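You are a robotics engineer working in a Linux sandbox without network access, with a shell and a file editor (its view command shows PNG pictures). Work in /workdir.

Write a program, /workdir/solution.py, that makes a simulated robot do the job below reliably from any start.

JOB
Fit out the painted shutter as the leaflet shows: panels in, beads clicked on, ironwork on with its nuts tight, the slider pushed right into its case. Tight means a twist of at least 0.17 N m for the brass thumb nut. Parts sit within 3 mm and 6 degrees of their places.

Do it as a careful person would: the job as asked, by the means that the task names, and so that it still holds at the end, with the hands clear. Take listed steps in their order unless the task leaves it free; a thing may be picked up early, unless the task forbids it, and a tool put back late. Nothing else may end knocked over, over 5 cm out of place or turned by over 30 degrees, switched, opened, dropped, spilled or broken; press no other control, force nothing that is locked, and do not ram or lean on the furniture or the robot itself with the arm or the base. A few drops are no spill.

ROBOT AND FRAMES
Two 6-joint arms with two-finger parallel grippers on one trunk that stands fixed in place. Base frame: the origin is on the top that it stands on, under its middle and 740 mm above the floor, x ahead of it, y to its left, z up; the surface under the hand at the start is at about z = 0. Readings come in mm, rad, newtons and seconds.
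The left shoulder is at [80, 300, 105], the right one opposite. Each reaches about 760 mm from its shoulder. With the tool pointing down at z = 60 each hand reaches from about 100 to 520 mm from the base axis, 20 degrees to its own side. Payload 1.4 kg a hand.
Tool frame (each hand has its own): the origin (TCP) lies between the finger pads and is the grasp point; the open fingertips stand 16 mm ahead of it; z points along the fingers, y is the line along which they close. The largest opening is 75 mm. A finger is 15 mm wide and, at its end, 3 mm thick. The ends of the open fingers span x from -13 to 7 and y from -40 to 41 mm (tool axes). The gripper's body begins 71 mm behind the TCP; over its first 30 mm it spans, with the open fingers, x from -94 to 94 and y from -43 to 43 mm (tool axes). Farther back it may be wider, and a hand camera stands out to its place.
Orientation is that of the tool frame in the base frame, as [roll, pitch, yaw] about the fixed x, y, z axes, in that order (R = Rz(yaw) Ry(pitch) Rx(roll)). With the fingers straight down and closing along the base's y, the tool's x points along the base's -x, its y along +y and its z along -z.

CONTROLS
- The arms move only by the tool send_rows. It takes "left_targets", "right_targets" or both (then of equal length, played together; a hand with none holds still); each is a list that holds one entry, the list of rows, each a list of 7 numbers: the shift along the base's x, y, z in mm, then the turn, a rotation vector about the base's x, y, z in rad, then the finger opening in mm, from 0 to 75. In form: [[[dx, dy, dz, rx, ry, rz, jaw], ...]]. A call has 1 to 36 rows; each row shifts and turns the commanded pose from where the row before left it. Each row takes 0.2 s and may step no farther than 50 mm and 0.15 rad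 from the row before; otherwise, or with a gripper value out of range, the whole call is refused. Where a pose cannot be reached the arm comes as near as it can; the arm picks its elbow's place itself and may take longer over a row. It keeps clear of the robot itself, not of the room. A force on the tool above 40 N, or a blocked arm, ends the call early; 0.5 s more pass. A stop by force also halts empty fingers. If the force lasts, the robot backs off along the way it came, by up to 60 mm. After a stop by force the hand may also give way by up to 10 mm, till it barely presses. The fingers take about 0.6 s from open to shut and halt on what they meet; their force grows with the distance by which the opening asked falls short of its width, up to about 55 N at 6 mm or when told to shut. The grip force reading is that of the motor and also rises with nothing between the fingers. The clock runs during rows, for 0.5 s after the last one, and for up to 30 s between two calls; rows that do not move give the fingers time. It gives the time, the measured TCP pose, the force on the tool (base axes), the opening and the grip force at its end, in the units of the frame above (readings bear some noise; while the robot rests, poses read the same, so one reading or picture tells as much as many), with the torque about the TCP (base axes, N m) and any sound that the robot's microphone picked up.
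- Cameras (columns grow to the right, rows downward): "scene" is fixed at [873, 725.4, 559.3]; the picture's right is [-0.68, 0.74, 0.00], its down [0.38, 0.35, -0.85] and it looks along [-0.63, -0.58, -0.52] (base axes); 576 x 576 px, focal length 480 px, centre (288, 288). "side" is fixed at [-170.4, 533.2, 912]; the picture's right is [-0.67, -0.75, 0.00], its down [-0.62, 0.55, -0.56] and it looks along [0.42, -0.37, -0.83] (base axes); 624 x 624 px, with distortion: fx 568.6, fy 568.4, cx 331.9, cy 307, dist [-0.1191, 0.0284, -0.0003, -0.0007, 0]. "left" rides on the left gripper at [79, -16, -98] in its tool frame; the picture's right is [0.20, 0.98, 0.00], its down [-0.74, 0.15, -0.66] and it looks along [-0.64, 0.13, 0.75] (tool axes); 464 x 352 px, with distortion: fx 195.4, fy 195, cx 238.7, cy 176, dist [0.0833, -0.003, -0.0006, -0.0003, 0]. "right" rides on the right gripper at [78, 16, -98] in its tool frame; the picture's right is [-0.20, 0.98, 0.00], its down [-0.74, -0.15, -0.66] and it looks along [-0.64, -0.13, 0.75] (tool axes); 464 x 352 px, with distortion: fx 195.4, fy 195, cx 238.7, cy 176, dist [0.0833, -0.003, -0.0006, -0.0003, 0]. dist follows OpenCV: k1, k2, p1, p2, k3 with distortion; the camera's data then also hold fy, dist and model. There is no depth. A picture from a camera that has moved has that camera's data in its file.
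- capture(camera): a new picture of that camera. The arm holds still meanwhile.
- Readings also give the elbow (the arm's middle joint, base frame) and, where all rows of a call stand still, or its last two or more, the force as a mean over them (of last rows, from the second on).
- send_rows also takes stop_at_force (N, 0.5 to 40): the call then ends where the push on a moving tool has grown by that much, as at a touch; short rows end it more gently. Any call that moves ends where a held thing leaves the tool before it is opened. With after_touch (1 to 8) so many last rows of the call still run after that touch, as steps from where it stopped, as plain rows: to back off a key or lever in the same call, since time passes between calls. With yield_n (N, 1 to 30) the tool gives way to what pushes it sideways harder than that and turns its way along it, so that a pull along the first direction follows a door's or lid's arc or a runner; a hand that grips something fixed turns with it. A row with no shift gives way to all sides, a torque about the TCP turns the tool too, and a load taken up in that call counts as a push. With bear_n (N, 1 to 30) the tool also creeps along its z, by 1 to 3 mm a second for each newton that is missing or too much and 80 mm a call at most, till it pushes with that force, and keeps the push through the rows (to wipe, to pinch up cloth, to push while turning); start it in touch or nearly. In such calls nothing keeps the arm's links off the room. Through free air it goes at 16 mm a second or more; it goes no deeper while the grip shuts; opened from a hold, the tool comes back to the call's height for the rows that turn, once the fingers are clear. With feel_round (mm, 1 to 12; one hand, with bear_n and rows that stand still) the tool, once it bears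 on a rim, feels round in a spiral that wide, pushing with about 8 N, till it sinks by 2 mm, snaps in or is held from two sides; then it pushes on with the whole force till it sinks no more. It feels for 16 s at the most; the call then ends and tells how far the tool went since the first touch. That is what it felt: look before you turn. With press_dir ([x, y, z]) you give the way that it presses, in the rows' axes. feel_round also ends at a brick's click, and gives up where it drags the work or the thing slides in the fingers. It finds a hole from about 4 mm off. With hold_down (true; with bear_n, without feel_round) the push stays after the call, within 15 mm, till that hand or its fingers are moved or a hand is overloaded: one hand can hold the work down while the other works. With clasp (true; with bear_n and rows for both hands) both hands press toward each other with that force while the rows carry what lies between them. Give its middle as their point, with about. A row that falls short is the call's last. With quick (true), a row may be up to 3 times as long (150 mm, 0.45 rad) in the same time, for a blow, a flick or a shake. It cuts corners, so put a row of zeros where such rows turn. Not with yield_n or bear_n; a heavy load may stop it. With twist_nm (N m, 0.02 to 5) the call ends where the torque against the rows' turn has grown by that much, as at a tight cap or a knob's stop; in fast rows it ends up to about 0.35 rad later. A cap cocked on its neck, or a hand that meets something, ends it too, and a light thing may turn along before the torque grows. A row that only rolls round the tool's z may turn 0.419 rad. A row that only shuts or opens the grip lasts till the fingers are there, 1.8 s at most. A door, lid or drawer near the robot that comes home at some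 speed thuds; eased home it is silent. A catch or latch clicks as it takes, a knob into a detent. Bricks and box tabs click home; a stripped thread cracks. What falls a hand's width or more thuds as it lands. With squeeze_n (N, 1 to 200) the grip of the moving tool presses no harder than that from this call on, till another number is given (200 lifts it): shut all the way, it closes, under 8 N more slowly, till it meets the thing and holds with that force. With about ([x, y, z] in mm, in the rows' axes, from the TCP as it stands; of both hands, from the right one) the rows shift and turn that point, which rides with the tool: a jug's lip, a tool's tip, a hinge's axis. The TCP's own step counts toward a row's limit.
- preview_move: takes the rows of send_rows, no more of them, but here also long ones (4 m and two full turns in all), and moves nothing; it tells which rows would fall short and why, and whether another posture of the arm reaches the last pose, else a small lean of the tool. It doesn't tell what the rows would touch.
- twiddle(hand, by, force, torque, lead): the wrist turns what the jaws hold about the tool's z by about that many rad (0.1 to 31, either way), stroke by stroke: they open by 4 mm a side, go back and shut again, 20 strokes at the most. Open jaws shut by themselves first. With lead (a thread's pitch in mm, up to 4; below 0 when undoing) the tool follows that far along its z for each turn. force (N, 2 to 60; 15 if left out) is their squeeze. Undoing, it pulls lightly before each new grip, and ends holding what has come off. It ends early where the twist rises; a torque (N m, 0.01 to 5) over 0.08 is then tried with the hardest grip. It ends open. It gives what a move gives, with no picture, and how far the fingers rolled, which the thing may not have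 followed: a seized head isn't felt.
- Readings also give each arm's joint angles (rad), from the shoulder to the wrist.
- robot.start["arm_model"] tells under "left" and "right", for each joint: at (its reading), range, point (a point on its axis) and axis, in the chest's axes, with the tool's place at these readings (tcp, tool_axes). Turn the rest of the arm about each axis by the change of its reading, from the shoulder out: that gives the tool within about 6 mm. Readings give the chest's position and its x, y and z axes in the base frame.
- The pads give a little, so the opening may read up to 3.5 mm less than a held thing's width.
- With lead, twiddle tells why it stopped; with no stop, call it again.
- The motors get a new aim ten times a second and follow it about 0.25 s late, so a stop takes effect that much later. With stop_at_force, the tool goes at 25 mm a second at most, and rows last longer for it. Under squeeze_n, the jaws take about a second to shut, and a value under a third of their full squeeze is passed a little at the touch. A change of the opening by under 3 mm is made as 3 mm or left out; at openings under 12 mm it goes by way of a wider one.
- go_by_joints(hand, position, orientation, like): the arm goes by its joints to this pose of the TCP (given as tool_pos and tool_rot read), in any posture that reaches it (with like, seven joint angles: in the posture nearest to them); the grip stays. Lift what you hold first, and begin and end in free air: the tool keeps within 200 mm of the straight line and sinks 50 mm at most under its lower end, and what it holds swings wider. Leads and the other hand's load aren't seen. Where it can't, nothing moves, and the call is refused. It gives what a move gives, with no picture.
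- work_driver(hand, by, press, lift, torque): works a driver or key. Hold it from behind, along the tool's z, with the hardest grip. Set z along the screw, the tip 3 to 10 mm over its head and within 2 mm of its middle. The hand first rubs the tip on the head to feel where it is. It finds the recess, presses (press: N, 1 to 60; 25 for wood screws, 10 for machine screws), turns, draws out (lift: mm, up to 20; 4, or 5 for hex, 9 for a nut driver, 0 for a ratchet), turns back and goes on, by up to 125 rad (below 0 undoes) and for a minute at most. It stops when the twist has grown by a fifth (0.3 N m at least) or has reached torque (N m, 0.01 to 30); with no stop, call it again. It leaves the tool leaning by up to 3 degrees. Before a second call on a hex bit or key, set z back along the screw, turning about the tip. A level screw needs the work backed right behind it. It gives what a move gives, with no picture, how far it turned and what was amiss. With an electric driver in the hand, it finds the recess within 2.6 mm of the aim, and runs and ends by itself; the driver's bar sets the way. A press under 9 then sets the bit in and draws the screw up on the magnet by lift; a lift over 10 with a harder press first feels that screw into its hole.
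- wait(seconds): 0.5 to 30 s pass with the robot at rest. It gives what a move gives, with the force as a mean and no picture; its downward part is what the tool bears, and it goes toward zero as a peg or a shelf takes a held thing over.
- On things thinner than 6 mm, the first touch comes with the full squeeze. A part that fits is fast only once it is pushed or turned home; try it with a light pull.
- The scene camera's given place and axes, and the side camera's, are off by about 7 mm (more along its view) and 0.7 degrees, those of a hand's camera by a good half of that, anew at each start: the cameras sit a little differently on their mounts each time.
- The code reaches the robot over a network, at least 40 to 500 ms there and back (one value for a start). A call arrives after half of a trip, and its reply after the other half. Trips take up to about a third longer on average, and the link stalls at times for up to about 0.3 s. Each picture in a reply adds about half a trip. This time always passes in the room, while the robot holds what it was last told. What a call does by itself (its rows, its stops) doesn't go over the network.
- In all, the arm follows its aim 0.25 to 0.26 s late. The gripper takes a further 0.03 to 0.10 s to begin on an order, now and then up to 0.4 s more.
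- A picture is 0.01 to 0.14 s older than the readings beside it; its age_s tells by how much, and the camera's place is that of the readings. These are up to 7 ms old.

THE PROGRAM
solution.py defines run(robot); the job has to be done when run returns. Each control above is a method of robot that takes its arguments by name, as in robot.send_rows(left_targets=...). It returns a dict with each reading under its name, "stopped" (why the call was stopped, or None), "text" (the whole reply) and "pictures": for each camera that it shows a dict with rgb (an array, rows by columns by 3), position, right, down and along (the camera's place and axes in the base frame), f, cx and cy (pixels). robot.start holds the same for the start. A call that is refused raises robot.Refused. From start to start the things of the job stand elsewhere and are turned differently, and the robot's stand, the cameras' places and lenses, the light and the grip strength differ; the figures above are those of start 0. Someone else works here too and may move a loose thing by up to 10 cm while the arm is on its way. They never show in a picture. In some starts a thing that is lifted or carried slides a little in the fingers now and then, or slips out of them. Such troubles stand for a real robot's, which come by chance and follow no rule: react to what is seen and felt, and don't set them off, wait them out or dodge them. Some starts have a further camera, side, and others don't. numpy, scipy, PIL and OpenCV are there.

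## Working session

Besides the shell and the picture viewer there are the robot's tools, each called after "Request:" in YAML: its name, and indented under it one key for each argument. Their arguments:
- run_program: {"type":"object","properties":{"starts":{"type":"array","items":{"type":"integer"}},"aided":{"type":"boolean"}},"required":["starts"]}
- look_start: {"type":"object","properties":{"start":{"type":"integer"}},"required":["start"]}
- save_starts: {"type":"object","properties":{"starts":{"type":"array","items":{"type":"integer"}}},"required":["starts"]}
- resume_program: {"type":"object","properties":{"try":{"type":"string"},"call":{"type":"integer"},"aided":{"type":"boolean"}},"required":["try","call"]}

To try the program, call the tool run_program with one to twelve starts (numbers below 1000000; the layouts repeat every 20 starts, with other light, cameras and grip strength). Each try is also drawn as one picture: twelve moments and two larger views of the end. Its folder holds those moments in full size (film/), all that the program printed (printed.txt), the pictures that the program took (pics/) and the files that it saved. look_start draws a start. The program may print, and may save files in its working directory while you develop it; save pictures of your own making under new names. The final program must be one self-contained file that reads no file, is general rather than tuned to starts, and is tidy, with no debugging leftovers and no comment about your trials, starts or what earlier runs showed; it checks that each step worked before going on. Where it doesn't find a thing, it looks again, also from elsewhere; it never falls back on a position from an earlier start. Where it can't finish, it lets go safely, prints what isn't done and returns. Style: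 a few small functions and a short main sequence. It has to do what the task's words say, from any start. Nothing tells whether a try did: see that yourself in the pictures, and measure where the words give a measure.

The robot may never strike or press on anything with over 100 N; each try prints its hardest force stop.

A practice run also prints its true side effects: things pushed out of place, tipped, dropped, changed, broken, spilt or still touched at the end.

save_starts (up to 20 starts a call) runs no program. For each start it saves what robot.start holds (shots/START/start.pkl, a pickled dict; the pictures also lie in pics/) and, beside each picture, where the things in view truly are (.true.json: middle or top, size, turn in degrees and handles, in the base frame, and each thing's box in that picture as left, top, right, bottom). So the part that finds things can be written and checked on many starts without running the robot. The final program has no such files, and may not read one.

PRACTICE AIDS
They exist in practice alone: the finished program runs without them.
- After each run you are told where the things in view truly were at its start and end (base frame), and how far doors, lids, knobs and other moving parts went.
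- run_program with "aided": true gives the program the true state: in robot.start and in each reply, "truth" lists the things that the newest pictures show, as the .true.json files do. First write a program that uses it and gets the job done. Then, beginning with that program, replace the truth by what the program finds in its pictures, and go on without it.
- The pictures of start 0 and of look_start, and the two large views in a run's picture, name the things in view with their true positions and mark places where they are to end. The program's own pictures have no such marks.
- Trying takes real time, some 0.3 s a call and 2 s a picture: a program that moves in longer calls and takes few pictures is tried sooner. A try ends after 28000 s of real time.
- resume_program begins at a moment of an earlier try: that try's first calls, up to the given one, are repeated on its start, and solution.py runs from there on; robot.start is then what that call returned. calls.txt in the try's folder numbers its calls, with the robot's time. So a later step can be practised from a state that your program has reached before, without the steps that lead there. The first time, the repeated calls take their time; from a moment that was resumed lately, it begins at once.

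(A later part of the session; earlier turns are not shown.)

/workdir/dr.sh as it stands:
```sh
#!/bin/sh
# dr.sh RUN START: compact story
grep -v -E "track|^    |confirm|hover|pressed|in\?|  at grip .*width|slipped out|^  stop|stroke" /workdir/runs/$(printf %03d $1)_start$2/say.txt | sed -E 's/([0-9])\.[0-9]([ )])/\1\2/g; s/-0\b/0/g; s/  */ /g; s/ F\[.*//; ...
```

Request:
run_program:
  starts: [119,103,107,117,115,112]
  aided: true

```text
start 119: the program ran to its end; ended at 1667 s after 535 calls; force stops 0; side effects: none; picture: runs/026_start119/film.png
truly, at the start (base frame, mm): orange shutter panel middle [239.0, 447.0, 20.0], turned -90.0 degrees; orange shutter panel middle [361.0, 447.0, 20.0], turned -90.0 degrees; black shutter hinge middle [472.0, 486.0, 17.0], turned 167.0 degrees; black shutter hinge middle [476.0, 332.0, 17.0], turned 112.0 degrees; black bow handle middle [512.0, 170.0, 31.0], turned -90.0 degrees; black tower bolt case middle [512.0, -39.0, 18.0], turned -90.0 degrees; tower bolt slider middle [512.0, -252.0, 26.0], turned -90.0 degrees; long teal bead strip middle [302.0, -240.0, 16.0], turned -90.0 degrees; long teal bead strip middle [350.0, -240.0, 16.0], turned -90.0 degrees; long teal bead strip middle [398.0, -240.0, 16.0], turned -90.0 degrees; long teal bead strip middle [446.0, -240.0, 16.0], turned -90.0 degrees; short teal bead strip middle [160.0, 220.0, 9.0], turned 7.0 degrees; short teal bead strip middle [239.0, 308.0, 16.0], turned -90.0 degrees; short teal bead strip middle [361.0, 355.0, 16.0], turned -90.0 degrees; short teal bead strip middle [361.0, 308.0, 16.0], turned -90.0 degrees; brass thumb nut middle [233.0, -331.0, 19.0], turned 96.0 degrees
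truly, at the end (base frame, mm): orange shutter panel middle [239.0, 447.0, 20.0], turned -90.0 degrees; orange shutter panel middle [361.0, 447.0, 20.0], turned -90.0 degrees; black shutter hinge middle [460.0, 192.0, 40.0], turned -90.0 degrees; black shutter hinge middle [430.0, -59.0, 45.0], turned -90.0 degrees; black bow handle middle [131.0, 162.0, 14.0], turned 96.0 degrees; black tower bolt case middle [235.0, -49.0, 46.0], turned -90.0 degrees; tower bolt slider middle [512.0, -252.0, 26.0], turned -90.0 degrees; long teal bead strip middle [302.0, -240.0, 16.0], turned -90.0 degrees; long teal bead strip middle [350.0, -240.0, 16.0], turned -90.0 degrees; long teal bead strip middle [398.0, -240.0, 16.0], turned -90.0 degrees; long teal bead strip middle [446.0, -240.0, 16.0], turned -90.0 degrees; short teal bead strip middle [118.0, 226.0, 9.0], turned 149.0 degrees; short teal bead strip middle [239.0, 308.0, 16.0], turned -90.0 degrees; short teal bead strip middle [361.0, 355.0, 16.0], turned -90.0 degrees; short teal bead strip middle [361.0, 308.0, 16.0], turned -90.0 degrees; brass thumb nut middle [233.0, -331.0, 19.0], turned 96.0 degrees
FAILED hinge it is out of reach
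OVERTIME

start 103: the program ran to its end; ended at 1449 s after 1563 calls; force stops 1, the hardest at 43 N; side effects: none; picture: runs/026_start103/film.png
truly, at the start (base frame, mm): orange shutter panel middle [241.0, 449.0, 20.0], turned -7.0 degrees; orange shutter panel middle [361.0, 497.0, 20.0], turned -90.0 degrees; black shutter hinge middle [522.0, 512.0, 17.0], turned 76.0 degrees; black shutter hinge middle [482.0, 402.0, 17.0], turned -90.0 degrees; black bow handle middle [512.0, 220.0, 31.0], turned -90.0 degrees; black tower bolt case middle [506.0, -73.0, 18.0], turned -85.0 degrees; tower bolt slider middle [510.0, -262.0, 26.0], turned -87.0 degrees; long teal bead strip middle [302.0, -190.0, 16.0], turned -90.0 degrees; long teal bead strip middle [350.0, -190.0, 16.0], turned -90.0 degrees; long teal bead strip middle [398.0, -190.0, 16.0], turned -90.0 degrees; long teal bead strip middle [446.0, -190.0, 16.0], turned -90.0 degrees; short teal bead strip middle [156.0, 298.0, 12.0], turned -29.0 degrees; short teal bead strip middle [239.0, 358.0, 16.0], turned -90.0 degrees; short teal bead strip middle [437.0, 560.0, 16.0], turned 14.0 degrees; short teal bead strip middle [361.0, 358.0, 16.0], turned -90.0 degrees; brass thumb nut middle [219.0, -271.0, 19.0], turned -87.0 degrees
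truly, at the end (base frame, mm): orange shutter panel middle [241.0, 448.0, 20.0], turned -7.0 degrees; orange shutter panel middle [361.0, 496.0, 20.0], turned -90.0 degrees; black shutter hinge middle [523.0, 511.0, 17.0], turned 76.0 degrees; black shutter hinge middle [482.0, 401.0, 17.0], turned -90.0 degrees; black bow handle middle [512.0, 219.0, 31.0], turned -90.0 degrees; black tower bolt case middle [507.0, -74.0, 18.0], turned -85.0 degrees; tower bolt slider middle [510.0, -263.0, 26.0], turned -87.0 degrees; long teal bead strip middle [302.0, -191.0, 16.0], turned -90.0 degrees; long teal bead strip middle [350.0, -191.0, 16.0], turned -90.0 degrees; long teal bead strip middle [398.0, -191.0, 16.0], turned -90.0 degrees; long teal bead strip middle [446.0, -191.0, 16.0], turned -90.0 degrees; short teal bead strip middle [156.0, 296.0, 12.0], turned -27.0 degrees; short teal bead strip middle [239.0, 357.0, 16.0], turned -90.0 degrees; short teal bead strip middle [437.0, 559.0, 16.0], turned 14.0 degrees; short teal bead strip middle [361.0, 357.0, 16.0], turned -90.0 degrees; brass thumb nut middle [219.0, -272.0, 19.0], turned -87.0 degrees
CRASH

start 107: the program ran to its end; ended at 969 s after 524 calls; force stops 0; side effects: none; picture: runs/026_start107/film.png
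truly, at the start (base frame, mm): orange shutter panel middle [208.0, 423.0, 20.0], turned 74.0 degrees; orange shutter panel middle [366.0, 539.0, 11.0], turned 154.0 degrees; black shutter hinge middle [492.0, 421.0, 17.0], turned 175.0 degrees; black shutter hinge middle [482.0, 302.0, 17.0], turned -90.0 degrees; black bow handle middle [512.0, 120.0, 31.0], turned -90.0 degrees; black tower bolt case middle [512.0, -89.0, 18.0], turned -90.0 degrees; tower bolt slider middle [512.0, -302.0, 26.0], turned -90.0 degrees; long teal bead strip middle [302.0, -290.0, 16.0], turned -90.0 degrees; long teal bead strip middle [350.0, -290.0, 16.0], turned -90.0 degrees; long teal bead strip middle [398.0, -290.0, 16.0], turned -90.0 degrees; long teal bead strip middle [446.0, -290.0, 16.0], turned -90.0 degrees; short teal bead strip middle [239.0, 305.0, 16.0], turned -90.0 degrees; short teal bead strip middle [239.0, 258.0, 16.0], turned -90.0 degrees; short teal bead strip middle [361.0, 305.0, 16.0], turned -90.0 degrees; short teal bead strip middle [361.0, 367.0, 16.0], turned -100.0 degrees; brass thumb nut middle [253.0, -367.0, 19.0], turned 82.0 degrees
truly, at the end (base frame, mm): orange shutter panel middle [327.0, 100.0, 38.0], turned -90.0 degrees; orange shutter panel middle [366.0, 539.0, 11.0], turned 154.0 degrees; black shutter hinge middle [430.0, 140.0, 45.0], turned -90.0 degrees; black shutter hinge middle [430.0, -110.0, 45.0], turned -90.0 degrees; black bow handle middle [235.0, 111.0, 59.0], turned -90.0 degrees; black tower bolt case middle [234.0, -99.0, 46.0], turned -90.0 degrees; tower bolt slider middle [512.0, -302.0, 26.0], turned -90.0 degrees; long teal bead strip middle [302.0, -290.0, 16.0], turned -90.0 degrees; long teal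 bead strip middle [350.0, -290.0, 16.0], turned -90.0 degrees; long teal bead strip middle [398.0, -290.0, 16.0], turned -90.0 degrees; long teal bead strip middle [446.0, -290.0, 16.0], turned -90.0 degrees; short teal bead strip middle [239.0, 305.0, 16.0], turned -90.0 degrees; short teal bead strip middle [239.0, 258.0, 16.0], turned -90.0 degrees; short teal bead strip middle [361.0, 305.0, 16.0], turned -90.0 degrees; short teal bead strip middle [361.0, 367.0, 16.0], turned -100.0 degrees; brass thumb nut middle [253.0, -367.0, 19.0], turned 82.0 degrees

start 117: the program ran to its end; ended at 1178 s after 350 calls; force stops 0; side effects: none; picture: runs/026_start117/film.png
truly, at the start (base frame, mm): orange shutter panel middle [221.0, 202.0, 20.0], turned -170.0 degrees; orange shutter panel middle [370.0, 241.0, 17.0], turned -113.0 degrees; black shutter hinge middle [511.0, 201.0, 17.0], turned 68.0 degrees; black shutter hinge middle [481.0, 85.0, 17.0], turned 68.0 degrees; black bow handle middle [512.0, -130.0, 31.0], turned -90.0 degrees; black tower bolt case middle [512.0, -339.0, 18.0], turned -90.0 degrees; tower bolt slider middle [512.0, -552.0, 26.0], turned -90.0 degrees; long teal bead strip middle [302.0, -540.0, 16.0], turned -90.0 degrees; long teal bead strip middle [350.0, -540.0, 16.0], turned -90.0 degrees; long teal bead strip middle [398.0, -540.0, 16.0], turned -90.0 degrees; long teal bead strip middle [446.0, -540.0, 16.0], turned -90.0 degrees; short teal bead strip middle [140.0, -69.0, 12.0], turned -81.0 degrees; short teal bead strip middle [207.0, 7.0, 16.0], turned -100.0 degrees; short teal bead strip middle [361.0, 55.0, 16.0], turned -90.0 degrees; short teal bead strip middle [361.0, 8.0, 16.0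], turned -90.0 degrees; brass thumb nut middle [238.0, -663.0, 19.0], turned -151.0 degrees
truly, at the end (base frame, mm): orange shutter panel middle [221.0, 202.0, 20.0], turned -170.0 degrees; orange shutter panel middle [370.0, 241.0, 17.0], turned -113.0 degrees; black shutter hinge middle [463.0, -93.0, 37.0], turned -90.0 degrees; black shutter hinge middle [430.0, -360.0, 45.0], turned -90.0 degrees; black bow handle middle [512.0, -130.0, 31.0], turned -90.0 degrees; black tower bolt case middle [512.0, -339.0, 18.0], turned -90.0 degrees; tower bolt slider middle [512.0, -553.0, 26.0], turned -90.0 degrees; long teal bead strip middle [302.0, -540.0, 16.0], turned -90.0 degrees; long teal bead strip middle [350.0, -540.0, 16.0], turned -90.0 degrees; long teal bead strip middle [398.0, -540.0, 16.0], turned -90.0 degrees; long teal bead strip middle [446.0, -540.0, 16.0], turned -90.0 degrees; short teal bead strip middle [140.0, -69.0, 12.0], turned -81.0 degrees; short teal bead strip middle [207.0, 7.0, 16.0], turned -100.0 degrees; short teal bead strip middle [361.0, 55.0, 16.0], turned -90.0 degrees; short teal bead strip middle [361.0, 8.0, 16.0], turned -90.0 degrees; brass thumb nut middle [238.0, -663.0, 19.0], turned -151.0 degrees
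OVERTIME

start 115: the program ran to its end; ended at 780 s after 451 calls; force stops 0; side effects: none; picture: runs/026_start115/film.png
truly, at the start (base frame, mm): orange shutter panel middle [176.0, 522.0, 20.0], turned 70.0 degrees; orange shutter panel middle [311.0, 497.0, 20.0], turned -90.0 degrees; black shutter hinge middle [432.0, 510.0, 17.0], turned -90.0 degrees; black shutter hinge middle [452.0, 404.0, 17.0], turned -169.0 degrees; black bow handle middle [462.0, 220.0, 31.0], turned -90.0 degrees; black tower bolt case middle [462.0, 11.0, 18.0], turned -90.0 degrees; tower bolt slider middle [462.0, -202.0, 26.0], turned -90.0 degrees; long teal bead strip middle [252.0, -190.0, 16.0], turned -90.0 degrees; long teal bead strip middle [300.0, -190.0, 16.0], turned -90.0 degrees; long teal bead strip middle [348.0, -190.0, 16.0], turned -90.0 degrees; long teal bead strip middle [396.0, -190.0, 16.0], turned -90.0 degrees; short teal bead strip middle [189.0, 405.0, 16.0], turned -90.0 degrees; short teal bead strip middle [189.0, 358.0, 16.0], turned -90.0 degrees; short teal bead strip middle [224.0, 646.0, 7.0], turned 46.0 degrees; short teal bead strip middle [311.0, 358.0, 16.0], turned -90.0 degrees; brass thumb nut middle [174.0, -252.0, 19.0], turned -166.0 degrees
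truly, at the end (base frame, mm): orange shutter panel middle [176.0, 522.0, 20.0], turned 70.0 degrees; orange shutter panel middle [277.0, 200.0, 38.0], turned -90.0 degrees; black shutter hinge middle [380.0, 241.0, 45.0], turned -90.0 degrees; black shutter hinge middle [379.0, -11.0, 45.0], turned -90.0 degrees; black bow handle middle [184.0, 211.0, 59.0], turned -90.0 degrees; black tower bolt case middle [184.0, 1.0, 46.0], turned -90.0 degrees; tower bolt slider middle [462.0, -202.0, 26.0], turned -90.0 degrees; long teal bead strip middle [252.0, -190.0, 16.0], turned -90.0 degrees; long teal bead strip middle [300.0, -190.0, 16.0], turned -90.0 degrees; long teal bead strip middle [348.0, -190.0, 16.0], turned -90.0 degrees; long teal bead strip middle [396.0, -190.0, 16.0], turned -90.0 degrees; short teal bead strip middle [189.0, 405.0, 16.0], turned -90.0 degrees; short teal bead strip middle [189.0, 358.0, 16.0], turned -90.0 degrees; short teal bead strip middle [224.0, 646.0, 7.0], turned 46.0 degrees; short teal bead strip middle [311.0, 358.0, 16.0], turned -90.0 degrees; brass thumb nut middle [174.0, -252.0, 19.0], turned -166.0 degrees

start 112: the program ran to its end; ended at 848 s after 496 calls; force stops 0; side effects: none; picture: runs/026_start112/film.png
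truly, at the start (base frame, mm): orange shutter panel middle [209.0, 361.0, 20.0], turned -10.0 degrees; orange shutter panel middle [351.0, 386.0, 20.0], turned -89.0 degrees; black shutter hinge middle [508.0, 380.0, 17.0], turned -77.0 degrees; black shutter hinge middle [500.0, 225.0, 17.0], turned 75.0 degrees; black bow handle middle [512.0, 70.0, 31.0], turned -90.0 degrees; black tower bolt case middle [512.0, -139.0, 18.0], turned -90.0 degrees; tower bolt slider middle [511.0, -318.0, 26.0], turned -103.0 degrees; long teal bead strip middle [302.0, -340.0, 16.0], turned -90.0 degrees; long teal bead strip middle [350.0, -340.0, 16.0], turned -90.0 degrees; long teal bead strip middle [398.0, -340.0, 16.0], turned -90.0 degrees; long teal bead strip middle [446.0, -340.0, 16.0], turned -90.0 degrees; short teal bead strip middle [239.0, 255.0, 16.0], turned -90.0 degrees; short teal bead strip middle [110.0, 129.0, 7.0], turned 81.0 degrees; short teal bead strip middle [399.0, 276.0, 16.0], turned -19.0 degrees; short teal bead strip middle [361.0, 208.0, 16.0], turned -90.0 degrees; brass thumb nut middle [227.0, -448.0, 19.0], turned 141.0 degrees
truly, at the end (base frame, mm): orange shutter panel middle [327.0, 50.0, 38.0], turned -90.0 degrees; orange shutter panel middle [351.0, 386.0, 20.0], turned -89.0 degrees; black shutter hinge middle [430.0, 89.0, 45.0], turned -91.0 degrees; black shutter hinge middle [430.0, -160.0, 45.0], turned -90.0 degrees; black bow handle middle [234.0, 60.0, 59.0], turned 89.0 degrees; black tower bolt case middle [234.0, -149.0, 46.0], turned -90.0 degrees; tower bolt slider middle [511.0, -318.0, 26.0], turned -103.0 degrees; long teal bead strip middle [302.0, -340.0, 16.0], turned -90.0 degrees; long teal bead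 strip middle [350.0, -340.0, 16.0], turned -90.0 degrees; long teal bead strip middle [398.0, -340.0, 16.0], turned -90.0 degrees; long teal bead strip middle [446.0, -340.0, 16.0], turned -90.0 degrees; short teal bead strip middle [239.0, 255.0, 16.0], turned -90.0 degrees; short teal bead strip middle [110.0, 129.0, 7.0], turned 81.0 degrees; short teal bead strip middle [399.0, 276.0, 16.0], turned -19.0 degrees; short teal bead strip middle [361.0, 208.0, 16.0], turned -90.0 degrees; brass thumb nut middle [227.0, -448.0, 19.0], turned 141.0 degrees
```

```bash
cd /workdir; for s in 119 117; do ./dr.sh 26 $s | uniq | cut -c1-110 | awk 'NR>3' | head -32; echo ....; done; ./dr.sh 26 103 | awk 'NR>3' | grep -v -E "shove|locate" | head -24; tail -3 runs/026_start103/say.txt
```

```text
hinge 35 left tilt 0 cost 3 (150 267 8 0 0 112) -> (-215 40 0 0 0 -90)
 locate 0.80 52 hinge 3 (145 266 9 0 0 112)
hinge 52 left tilt 0 cost 3 (145 266 9 0 0 112) -> (-215 40 0 0 0 -90)
 down
hinge 73 right tilt 20 cost 0 (-215 40 0 0 0 -90) -> (103 -125 36 0 0 -90)
 INJECT miss (np.float64(-2), np.float64(2), 0)
 rolled? 0.17 0.17 0.28 0.64 0.59 0.58 0.23 0.15 0.16 (100 -121 47 -12 16 -89)
 TROUBLE 102 it has missed its stud and rolled in the fingers
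 down
 locate 0.85 119 hinge 3 (-92 -277 9 0 0 -89)
hinge 119 right tilt 20 cost 0 (-92 -277 9 0 0 -89) -> (103 -125 36 0 0 -90)
 rolled? 0.70 0.37 0.47 0.23 0.25 0.24 0.25 0.21 0.19 (102 -124 37 0 0 -90)
 ok 152 0.76
hinge 153 left tilt 5 cost 0 (144 421 8 0 0 168) -> (103 125 36 0 0 -90)
 INJECT go (np.float64(-3), np.float64(-19), 0)
 TROUBLE 176 let go on purpose
 locate 0.70 183 hinge 3 (127 127 35 -40 40 -83)
 TROUBLE 183 it is out of reach
 locate 0.71 190 hinge 3 (127 127 35 -40 40 -83)
 TROUBLE 190 it is out of reach
 locate 0.73 197 hinge 3 (127 127 35 -40 40 -83)
 TROUBLE 197 it is out of reach
 locate 0.72 204 hinge 3 (127 127 35 -40 40 -83)
 TROUBLE 204 it is out of reach
 locate 0.74 211 hinge 3 (127 127 35 -40 40 -83)
 TROUBLE 211 it is out of reach
 locate 0.75 218 hinge 3 (127 127 35 -40 40 -83)
 TROUBLE 218 it is out of reach
 locate 0.72 225 hinge 3 (127 127 35 -40 40 -83)
 TROUBLE 225 it is out of reach
 locate 0.73 232 hinge 3 (127 127 35 -40 40 -83)
 TROUBLE 232 it is out of reach
....
hinge 30 right tilt 35 cost 1 (155 320 8 0 0 68) -> (103 -125 36 0 0 -90)
 INJECT miss (np.float64(-2), np.float64(2), 0)
 rolled? 0.27 0.19 0.25 0.50 0.66 0.32 0.26 0.25 0.22 (104 -127 46 -12 12 -89)
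 TROUBLE 57 it has missed its stud and rolled in the fingers
 down
 locate 0.83 72 hinge 3 (-92 -278 9 0 0 -90)
hinge 72 right tilt -5 cost 0 (-92 -278 9 0 0 -90) -> (103 -125 36 0 0 -90)
 rolled? 0.80 0.78 0.45 0.35 0.32 0.32 0.33 0.21 0.14 (103 -125 37 0 0 -90)
 ok 103 0.71
hinge 104 left tilt 0 cost 3 (185 436 9 0 0 67) -> (-90 320 9 0 0 180)
 mistrust 0.51 0.48 0.45 [ 0. 0 0. ]
 mistrust 0.48 0.41 0.41 [ 0. 0 0.2]
 down
hinge 126 right tilt -10 cost 0 (-89 320 9 0 0 -179) -> (103 125 36 0 0 -90)
 INJECT go (np.float64(19), np.float64(9), 0)
 TROUBLE 146 let go on purpose
 locate 0.77 153 hinge 3 (130 142 32 -35 35 -84)
 TROUBLE 153 it is out of reach
 locate 0.69 160 hinge 3 (131 142 32 -34 34 -85)
 TROUBLE 160 it is out of reach
 locate 0.71 167 hinge 3 (131 142 32 -34 34 -85)
 TROUBLE 167 it is out of reach
 locate 0.71 174 hinge 3 (131 142 32 -34 34 -85)
 TROUBLE 174 it is out of reach
 locate 0.72 181 hinge 3 (131 142 32 -34 34 -85)
 TROUBLE 181 it is out of reach
 locate 0.72 188 hinge 3 (131 142 32 -34 34 -85)
 TROUBLE 188 it is out of reach
 locate 0.72 195 hinge 3 (131 142 32 -34 34 -85)
 TROUBLE 195 it is out of reach
 locate 0.73 202 hinge 3 (131 142 32 -34 34 -85)
 TROUBLE 202 it is out of reach
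....
start 18 missing [] lo0.89 lo0.87 pa0.86 lo0.86 lo0.86 pa0.84 ha0.77 hi0.87 ca0.77 sh0.85 sh0.83 hi0.77 nu0.83 nu0.83 sh
short bead 42 left tilt -30 cost 8 (-172 183 5 1 -2 61) -> (-90 80 36 0 0 90)
 at grip (4 4 0 -1 3 0) TROUBLE 56 the hand does not get to it
short bead 63 left tilt -30 cost 10 (-172 182 2 0 -1 63) -> (-90 80 36 0 0 90)
 at grip (8 0 -9 0 1 0) TROUBLE 69 the hand does not get to it
short bead 76 left tilt -30 cost 13 (-170 181 4 -7 -8 62) -> (-90 80 36 0 0 90)
 at grip (4 0 -6 0 0 0) TROUBLE 83 the hand does not get to it
short bead 90 left tilt -30 cost 13 (-170 181 4 -6 -7 63) -> (-90 80 36 0 0 90)
 at grip (7 0 -6 0 1 0) TROUBLE 96 the hand does not get to it
short bead 103 left tilt -30 cost 16 (-172 182 3 0 -2 63) -> (-90 80 36 0 0 90)
 at grip (8 2 -7 0 1 0) TROUBLE 109 the hand does not get to it
short bead 116 left tilt -15 cost 17 (-172 182 3 0 -1 63) -> (-90 80 36 0 0 90)
 at grip (6 4 0 -1 2 0) TROUBLE 126 the hand does not get to it
short bead 134 left tilt -30 cost 20 (-170 181 4 -6 -8 62) -> (-90 80 36 0 0 90)
 at grip (5 1 -4 0 1 0) TROUBLE 140 the hand does not get to it
short bead 148 left tilt -15 cost 20 (-172 182 3 0 -1 63) -> (-90 80 36 0 0 90)
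 at grip (7 4 0 0 1 0) TROUBLE 159 the hand does not get to it
short bead 168 left tilt -30 cost 20 (-172 182 3 0 -1 63) -> (-90 80 36 0 0 90)
 at grip (9 1 -7 0 1 0) TROUBLE 175 the hand does not get to it
short bead 182 left tilt -15 cost 20 (-172 182 3 0 -1 63) -> (-90 80 36 0 0 90)
 at grip (6 3 0 -1 1 0) TROUBLE 192 the hand does not get to it
short bead 201 left tilt -30 cost 22 (-172 182 3 0 -2 63) -> (-90 80 36 0 0 90)
 at grip (8 1 -3 0 1 0) TROUBLE 208 the hand does not get to it
short bead 215 left tilt -30 cost 24 (-172 182 3 0 -1 63) -> (-90 80 36 0 0 90)
<run_path>.Trouble: it was not found

calls 535 previews 1028 cpu 466 waited 872 wall 1954 sim 1449.2 MB 169
```

```bash
cd /workdir && wc -l src/*.py && cat src/d_plan.py
```

```text
   269 src/a_model.py
   454 src/b_vision.py
   311 src/c_arm.py
   241 src/d_plan.py
    73 src/dev.py
   531 src/e_job.py
    15 src/f_run.py
    92 src/vis0.py
  1986 total
# ---------------------------------------------------------------- planning

# The leaflet on its stand behind the board, and the wall at the bench's end.
ROOM = Shape([(np.vstack([box((240, 440), (-245, 245), [0]), box([340], (-245, 245), [290])]), ANY),
              (box((-900, 900), (-900, -765), (0, 900)), ANY)])
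# The arms' feet and the camera mast, in the robot's axes.
TRUNK = Shape([(rod((60, y, 0), (60, y, 170), 48), ANY) for y in (300, -300)]
              + [(box((25, 97), (y - 102, y + 102), (0, 8)), ANY) for y in (300, -300)]
              + [(rod((0, 0, 0), (0, 0, 55), 55), ANY), (rod((0, 0, 0), (0, 0, 600), 25), ANY)])
LANDMARKS = np.vstack([box((-125, 0, 125), range(-200, 201, 100), [TOP]), box((-150, 229), (-449, 449), [BOARD])])

RELAY = 2.5      # the cost of setting a part down on its way
CRAMPED = 4      # the cost of a grip where the hand grazes something
SLIDE = 122      # how far outside its place the slider starts
# Ways to push a bead along: the degrees by which the pad faces off the wall, the fingers' opening and the cost.
SHOVES = [(20, 56, 0), (40, 34, .7), (65, 26, 1.5), (0, 0, 3)]
# A part that is let go this many degrees from a stance topples into it.
LEAN = {"long bead": 30, "short bead": 30, "handle": 28, "nut": 14, "slider": 13}


class Grip:
    """A way to hold a part: the pads' place, the tool's turn and tilt when the part is rolled so, and the width held.

    A makeshift grip serves to move a part, but not to fit it.
    """

    def __init__(self, point, roll, degrees, tilt, width, cost, makeshift):
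        self.tilt, self.makeshift = tilt, makeshift
        self.pose = (shift(*point) @ turn(0, -np.radians(roll)) @ spot(0, 0, 0, degrees) @ turn(1, -np.radians(tilt))
                     @ DOWN @ shift(0, 0, -9))
        self.width, self.opening, self.cost = width, width + 12, cost + (tilt / (50 if roll else 30)) ** 2


def grips(point, turns, width, cost=0., tilts=range(-20, 41, 5), roll=0, makeshift=False):
    return [Grip(point, roll, degrees, tilt, width, cost, makeshift) for degrees in turns for tilt in tilts]


ALONG, ACROSS, WIDE = (0, 180), (90, 270), range(-45, 46, 5)
# Tilts for turning a nut, with their costs: the nearer the wrist is to being over it, the less the arm has to swing.
TURNING = {-20: 5, -10: 3, 0: 1.2, 10: 0, 20: 0, 30: 1}


def bead_grips(end):
    """Grips on a bead's middle and near its ends; on its side or its back, by the very fingertips, to topple it."""
    ways = []
    for y, z, width, roll in ((0, 10.5, 18, 0), (9.5, 7, 14, 90), (-9.5, 7, 14, -90), (0, -1, 18, 180)):
        ways += grips((0, y, z), ALONG, width, roll=roll)
        for x in (end, -end):
            ways += grips((x, y, z), ALONG, width, 1, range(-45, 46, 15), roll, True)
    return ways


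GRIPS = {"panel": grips((0, 0, 20), ALONG, 40) + grips((0, 0, 20), ACROSS, 60, .3),
         "long bead": bead_grips(52),
         "short bead": bead_grips(28),
         "hinge": grips((0, 29.6, 12), ALONG, 15) + grips((0, 29.6, 11), ACROSS, 51, .3),
         "case": grips((5, 0, 14), ALONG, 17),
         "handle": (grips((0, 0, 33), ALONG, 10) + grips((28, 0, 30), ALONG, 10, 1) + grips((-28, 0, 30), ALONG, 10, 1)
                    + grips((0, 3, 36.3), ALONG, 10, roll=102)),
         "nut": ([g for tilt, cost in TURNING.items() for g in grips((0, 0, 15), range(0, 360, 20), 24, cost, [tilt])]
                 + grips((0, 0, 15), range(0, 360, 20), 24, tilts=(-20, 0), makeshift=True)
                 + grips((0, 1, 13.8), ACROSS, 24, tilts=WIDE, roll=90)
                 + grips((0, 2, 9.8), ALONG, 20, 1, WIDE, 90)
                 + grips((0, 0, 9), ACROSS, 24, tilts=WIDE, roll=180)
                 + grips((0, 0, 9), (0, 30, 60, 120, 150, 180, 210, 240, 300, 330), 24, tilts=[0], roll=180)),
         "slider": (grips((-41.5, 0, 28), range(0, 360, 30), 15.5, tilts=(0, 10, 20, 30))
                    + grips((-41.5, 2, 26.5), ACROSS, 15.5, tilts=WIDE, roll=82)
                    + grips((-41.5, -2, 26.5), ACROSS, 15.5, tilts=WIDE, roll=-82))}


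# A finger at several heights z of the tool: how far it reaches back along x, and how thick it is.
SECTIONS = ((13, -6, 3), (7, -12, 4.5), (0, -20, 6), (-12, -31, 8), (-30, -48, 15), (-52, -55, 25))
FINGER = Shape([(np.vstack([box((5, back), (0, thick), [z]) for z, back, thick in some]), BLACK)
                for some in (SECTIONS[:4], SECTIONS[3:])])


def hand_points(opening):
    """Points (x, y, z, radius) that cover the fingers, the hand, its camera and the wrist, in tool axes."""
    points = [(x, s * (opening / 2 + t), z, 0) for z, back, thick in SECTIONS for x in np.linspace(5, back, 3)
              for t in (0, thick) for s in (1, -1)]
    points += [(x, y, -83, 13) for x in np.linspace(opening / 3 - 108, 0, 4) for y in (-40, 0, 40)]
    return np.array(points + [(79, 16, -98, 20), (79, -16, -98, 20), (-44, 0, -130, 45)])


def clearance(arm, tool, opening, parts, load=None):
    """Least distance of the hand, the wrist and a part in the hand from all else."""
    hand = hand_points(opening)
    wrist = tool @ inv(FLANGE) @ turn(2, -arm.angles(tool)[5])
    points = np.vstack([carry(tool, hand[:, :3]), carry(wrist, [(55, 0, 0), (0, 0, 74)])])
    radii = np.r_[hand[:, 3], 50, 50]
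    if load:
        points = np.vstack([points, carry(tool @ load.pose, load.shape.skin)])
        radii = np.r_[radii, np.zeros(len(load.shape.skin))]
    things = [(SHUTTER, np.eye(4)), (ROOM, np.eye(4)), (TRUNK, arm.stand @ inv(arm.foot))]
    near = [(p.shape, p.pose) for p in parts if norm(p.pose[:3, 3] - tool[:3, 3]) < p.shape.radius + 130]
    gaps = [(shape.distance(carry(inv(pose), points)) - radii).min() for shape, pose in things + near]
    if near:
        x, y, z = carry(inv(tool), np.vstack([carry(pose, shape.skin) for shape, pose in near])).T
        gaps.append(FINGER.distance(np.c_[x, abs(y) - opening / 2, z]).min())
    return min(gaps)


def reach_cost(arm, tools):
    """0 where tool poses, and those a little above them, are well within reach; more toward its limits."""
    there, above = arm.angles(tools), arm.angles(shift(0, 0, 20) @ tools)
    spare = np.minimum(arm.slack(there), arm.slack(above))
    return np.where(spare > .015, 2 * ramp(spare, .15, .015) ** 2 + 5 * stretch(above), np.inf)


def sight_cost(arm, tools):
    """1 where the hand's camera, at these tool poses, sees no landmark to tell its place by; else 0."""
    x, y, z, _ = np.moveaxis(inv(tools @ arm.mount) @ np.c_[LANDMARKS, np.ones(len(LANDMARKS))].T, -2, 0)
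    return 1 - ((abs(x) < z) & (y > -.8 * z) & (y < .35 * z)).any(-1)


def room_cost(arm, tool, opening, parts):
    gap = clearance(arm, shift(0, 0, 6) @ tool, opening, parts)
    cost = CRAMPED * ramp(gap, 6, 0) + 20 * ramp(gap, 0, -10) + 2 * sum(apart(tool, bad) < 12 for bad in arm.shunned)
    return cost if arm.reaches(tool) else np.inf


def cheapest(choices, extra):
    """The least (cost, choice) of such pairs after a dearer reckoning adds extra(*choice) to each."""
    best = np.inf, None
    for cost, choice in sorted(choices, key=lambda pair: pair[0]):
        if cost >= best[0]:
            break
        best = min(best, (cost + extra(*choice), choice), key=lambda pair: pair[0])
    return best


def stroke(arm, place, tilt, parts):
    """The longest run of tool poses, turning clockwise, along which a hand so tilted can turn a nut on its stud."""
    facing, runs = spot(*place[:3, 3], np.degrees(np.arctan2(*(place - arm.stand)[1::-1, 3]))), [[]]
    for grip in grips((0, 0, 18), range(140, -141, -7), 24, tilts=[tilt]):
        tool = facing @ grip.pose
        above = arm.angles(shift(0, 0, 15) @ tool)
        if (arm.slack(above) > .06 and stretch(above) < .25
                and clearance(arm, tool, 34, parts) > 1 and arm.reaches(tool)):
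            runs[-1].append(tool)
        else:
            runs.append([])
    return max((run for run in runs if len(run) > 4), key=len, default=[])


def stroke_cost(run, tools):
    """The cost of putting a nut on with these tool poses: the more of the run is left from there, the less."""
    alike = np.einsum("aij,bij->ab", tools[:, :3, :3], np.reshape(run, (-1, 4, 4))[:, :3, :3]) > 2.994
    return np.where(alike, 40 / np.arange(len(run), 0, -1), np.inf).min(1, initial=np.inf)


def transfer(arms, kind, source, places, parts, final=False):
    """The cheapest way (cost, (arm, grip, pose)) for one hand to bring a part from a pose to one of some places."""
    ways = [g for g in GRIPS[kind] if source[2] @ g.pose[:, 2] < -.65 and abs(source[2] @ g.pose[:, 1]) < .5
            and places[0][2] @ g.pose[:, 2] < (-.7 if final else -.2) and not (final and g.makeshift)]
    poses, choices = np.array([g.pose for g in ways]), []
    for arm in arms if ways else []:
        take = reach_cost(arm, source @ poses) + sight_cost(arm, source @ poses) + [g.cost for g in ways]
        if take.min() == np.inf:
            continue
        for pose in places:
            cost = take + reach_cost(arm, pose @ poses) + sight_cost(arm, pose @ poses)
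            if final and kind == "slider":
                cost += reach_cost(arm, pose @ shift(SLIDE, 0, 0) @ poses)
            if final and kind == "nut":
                cost += np.min([stroke_cost(run, pose @ poses) for run in arm.strokes.values()], 0)
            choices += [(c, (arm, g, pose)) for c, g in zip(cost, ways) if c < np.inf]
    return cheapest(choices, lambda arm, g, pose: sum(room_cost(arm, p @ g.pose, g.opening, parts) for p in (source, pose)))


def shove(arms, bead, parts):
    """The cheapest way (cost, (arm, tool poses, opening)) for a finger's pad to push a bead's end aslant, off a wall."""
    corners, choices = carry(bead.pose, bead.shape.corners), []
    floor = corners[:, 2].min()
    for arm, end, side, (degrees, opening, cost) in itertools.product(arms, (0, 180), (1, -1), SHOVES):
        along = spot(*bead.middle()[:2], floor + 19, heading(bead.pose) + end)
        length, width, _ = carry(inv(along), corners).max(0)
        hand = spot(0, side * degrees / 20, 0, side * degrees) @ spot(opening / 2, 5 * side, 0, 90 * side) @ DOWN
        tools = np.array([arm.leaned(along @ shift(x - length, (y - width) * side, 0) @ hand)
                          for x, y in ((-8, 3.5), (0, 3.5), (48, 30))])
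        blocked = np.cumsum(abs(ground(carry(along, box(length + np.arange(5, 55, 5), [0], [0])), parts) - floor) > 3) > 0
        choices.append((reach_cost(arm, tools).max() + blocked.mean() + cost, (arm, tools, opening)))

    def cramp(arm, tools, opening):
        return room_cost(arm, shift(0, 0, -5) @ tools[0], opening, parts) + room_cost(arm, tools[-1], opening, parts) / 10

    return cheapest(choices, cramp)


def free_spots(arms, kind, roll, parts, margin=2):
    """Level places, clear of all else and away from the arms' feet, where a part can lie in a stance."""
    corners = carry(laid(kind, roll), SHAPES[kind].corners)
    low, high = corners.min(0) - margin, corners.max(0) + margin
    sole = box(*(np.linspace(low[i], high[i], int((high[i] - low[i]) / 7) + 2) for i in (0, 1)), [3])
    things = [(p.shape, p.pose) for p in parts] + [(TRUNK, arms[0].stand @ inv(arms[0].foot))]
    for x, y in itertools.product((-215, -185, -90, 0, 90, 180), range(-400, 401, 40)):
        if min(norm(arm.stand[:2, 3] - (x, y)) for arm in arms) < 190:
            continue
        z = ground(np.array([[x, y, 0.]]))[0]
        for degrees in [0] if kind == "nut" else range(0, 180, 45):
            above = carry(spot(x, y, z, degrees), sole)
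            if (SHUTTER.distance(above - (0, 0, 4)).max() < 0 and SHUTTER.distance(above).min() > 1.5
                    and all(thing.distance(carry(inv(there), np.vstack([above, above + 24 * UP]))).min() > 12
                            for thing, there in things)):
                yield from (spot(x, y, z, degrees + more) for more in range(0, 360, 45 if kind == "nut" else 180))


def toppling(kind, roll):
    """The next stance on the way to upright, and the roll at which the part is let go to fall into it."""
    toward = 90 if roll == 180 else 0
    return toward, toward + np.sign(roll) * LEAN.get(kind, 0)


def plan(arms, part, place, parts):
    """The next move (cost, (arm, grip, pose)) for a part: to its place, or first to a spot on the way there."""
    kind, roll, others = part.kind, stance(part.kind, part.pose), [p for p in parts if p is not part]

    def onward(ground_pose, lying):
        source, (toward, held_at) = ground_pose @ laid(kind, lying), toppling(kind, lying)
        if lying:
            cost = transfer(arms, kind, source, [ground_pose @ laid(kind, held_at)], others)[0]
            return cost + RELAY + onward(ground_pose, toward)
        return min(transfer(arms, kind, source, variants(kind, place), others, True)[0], 2 * RELAY if roll else np.inf)

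    for arm in arms if kind == "nut" else []:
        arm.strokes = {tilt: stroke(arm, place, tilt, others) for tilt in TURNING}
    if entered(kind, part.pose, place):
        return transfer(arms, kind, part.pose, [min(variants(kind, place), key=lambda p: apart(p, part.pose))], others, True)
    best = transfer(arms, kind, part.pose, variants(kind, place), others, True)
    for lying, held_at, enough in [(*toppling(kind, roll), RELAY)] + [(roll, roll, 12)] * bool(roll):
        moves = []
        for pose in free_spots(arms, kind, lying, others, 8 if roll or "bead" in kind else 2) if best[0] > enough else []:
            cost, move = transfer(arms, kind, part.pose, [pose @ laid(kind, held_at)], others)
            way = sum(norm((pose - end)[:2, 3]) for end in (part.pose, place))
            moves.append((cost + RELAY + way / 1000, (move, pose)))
        cost, choice = cheapest(moves, lambda _, pose: onward(pose, lying))
        if cost < best[0]:
            best = cost, choice[0]
    return best
```

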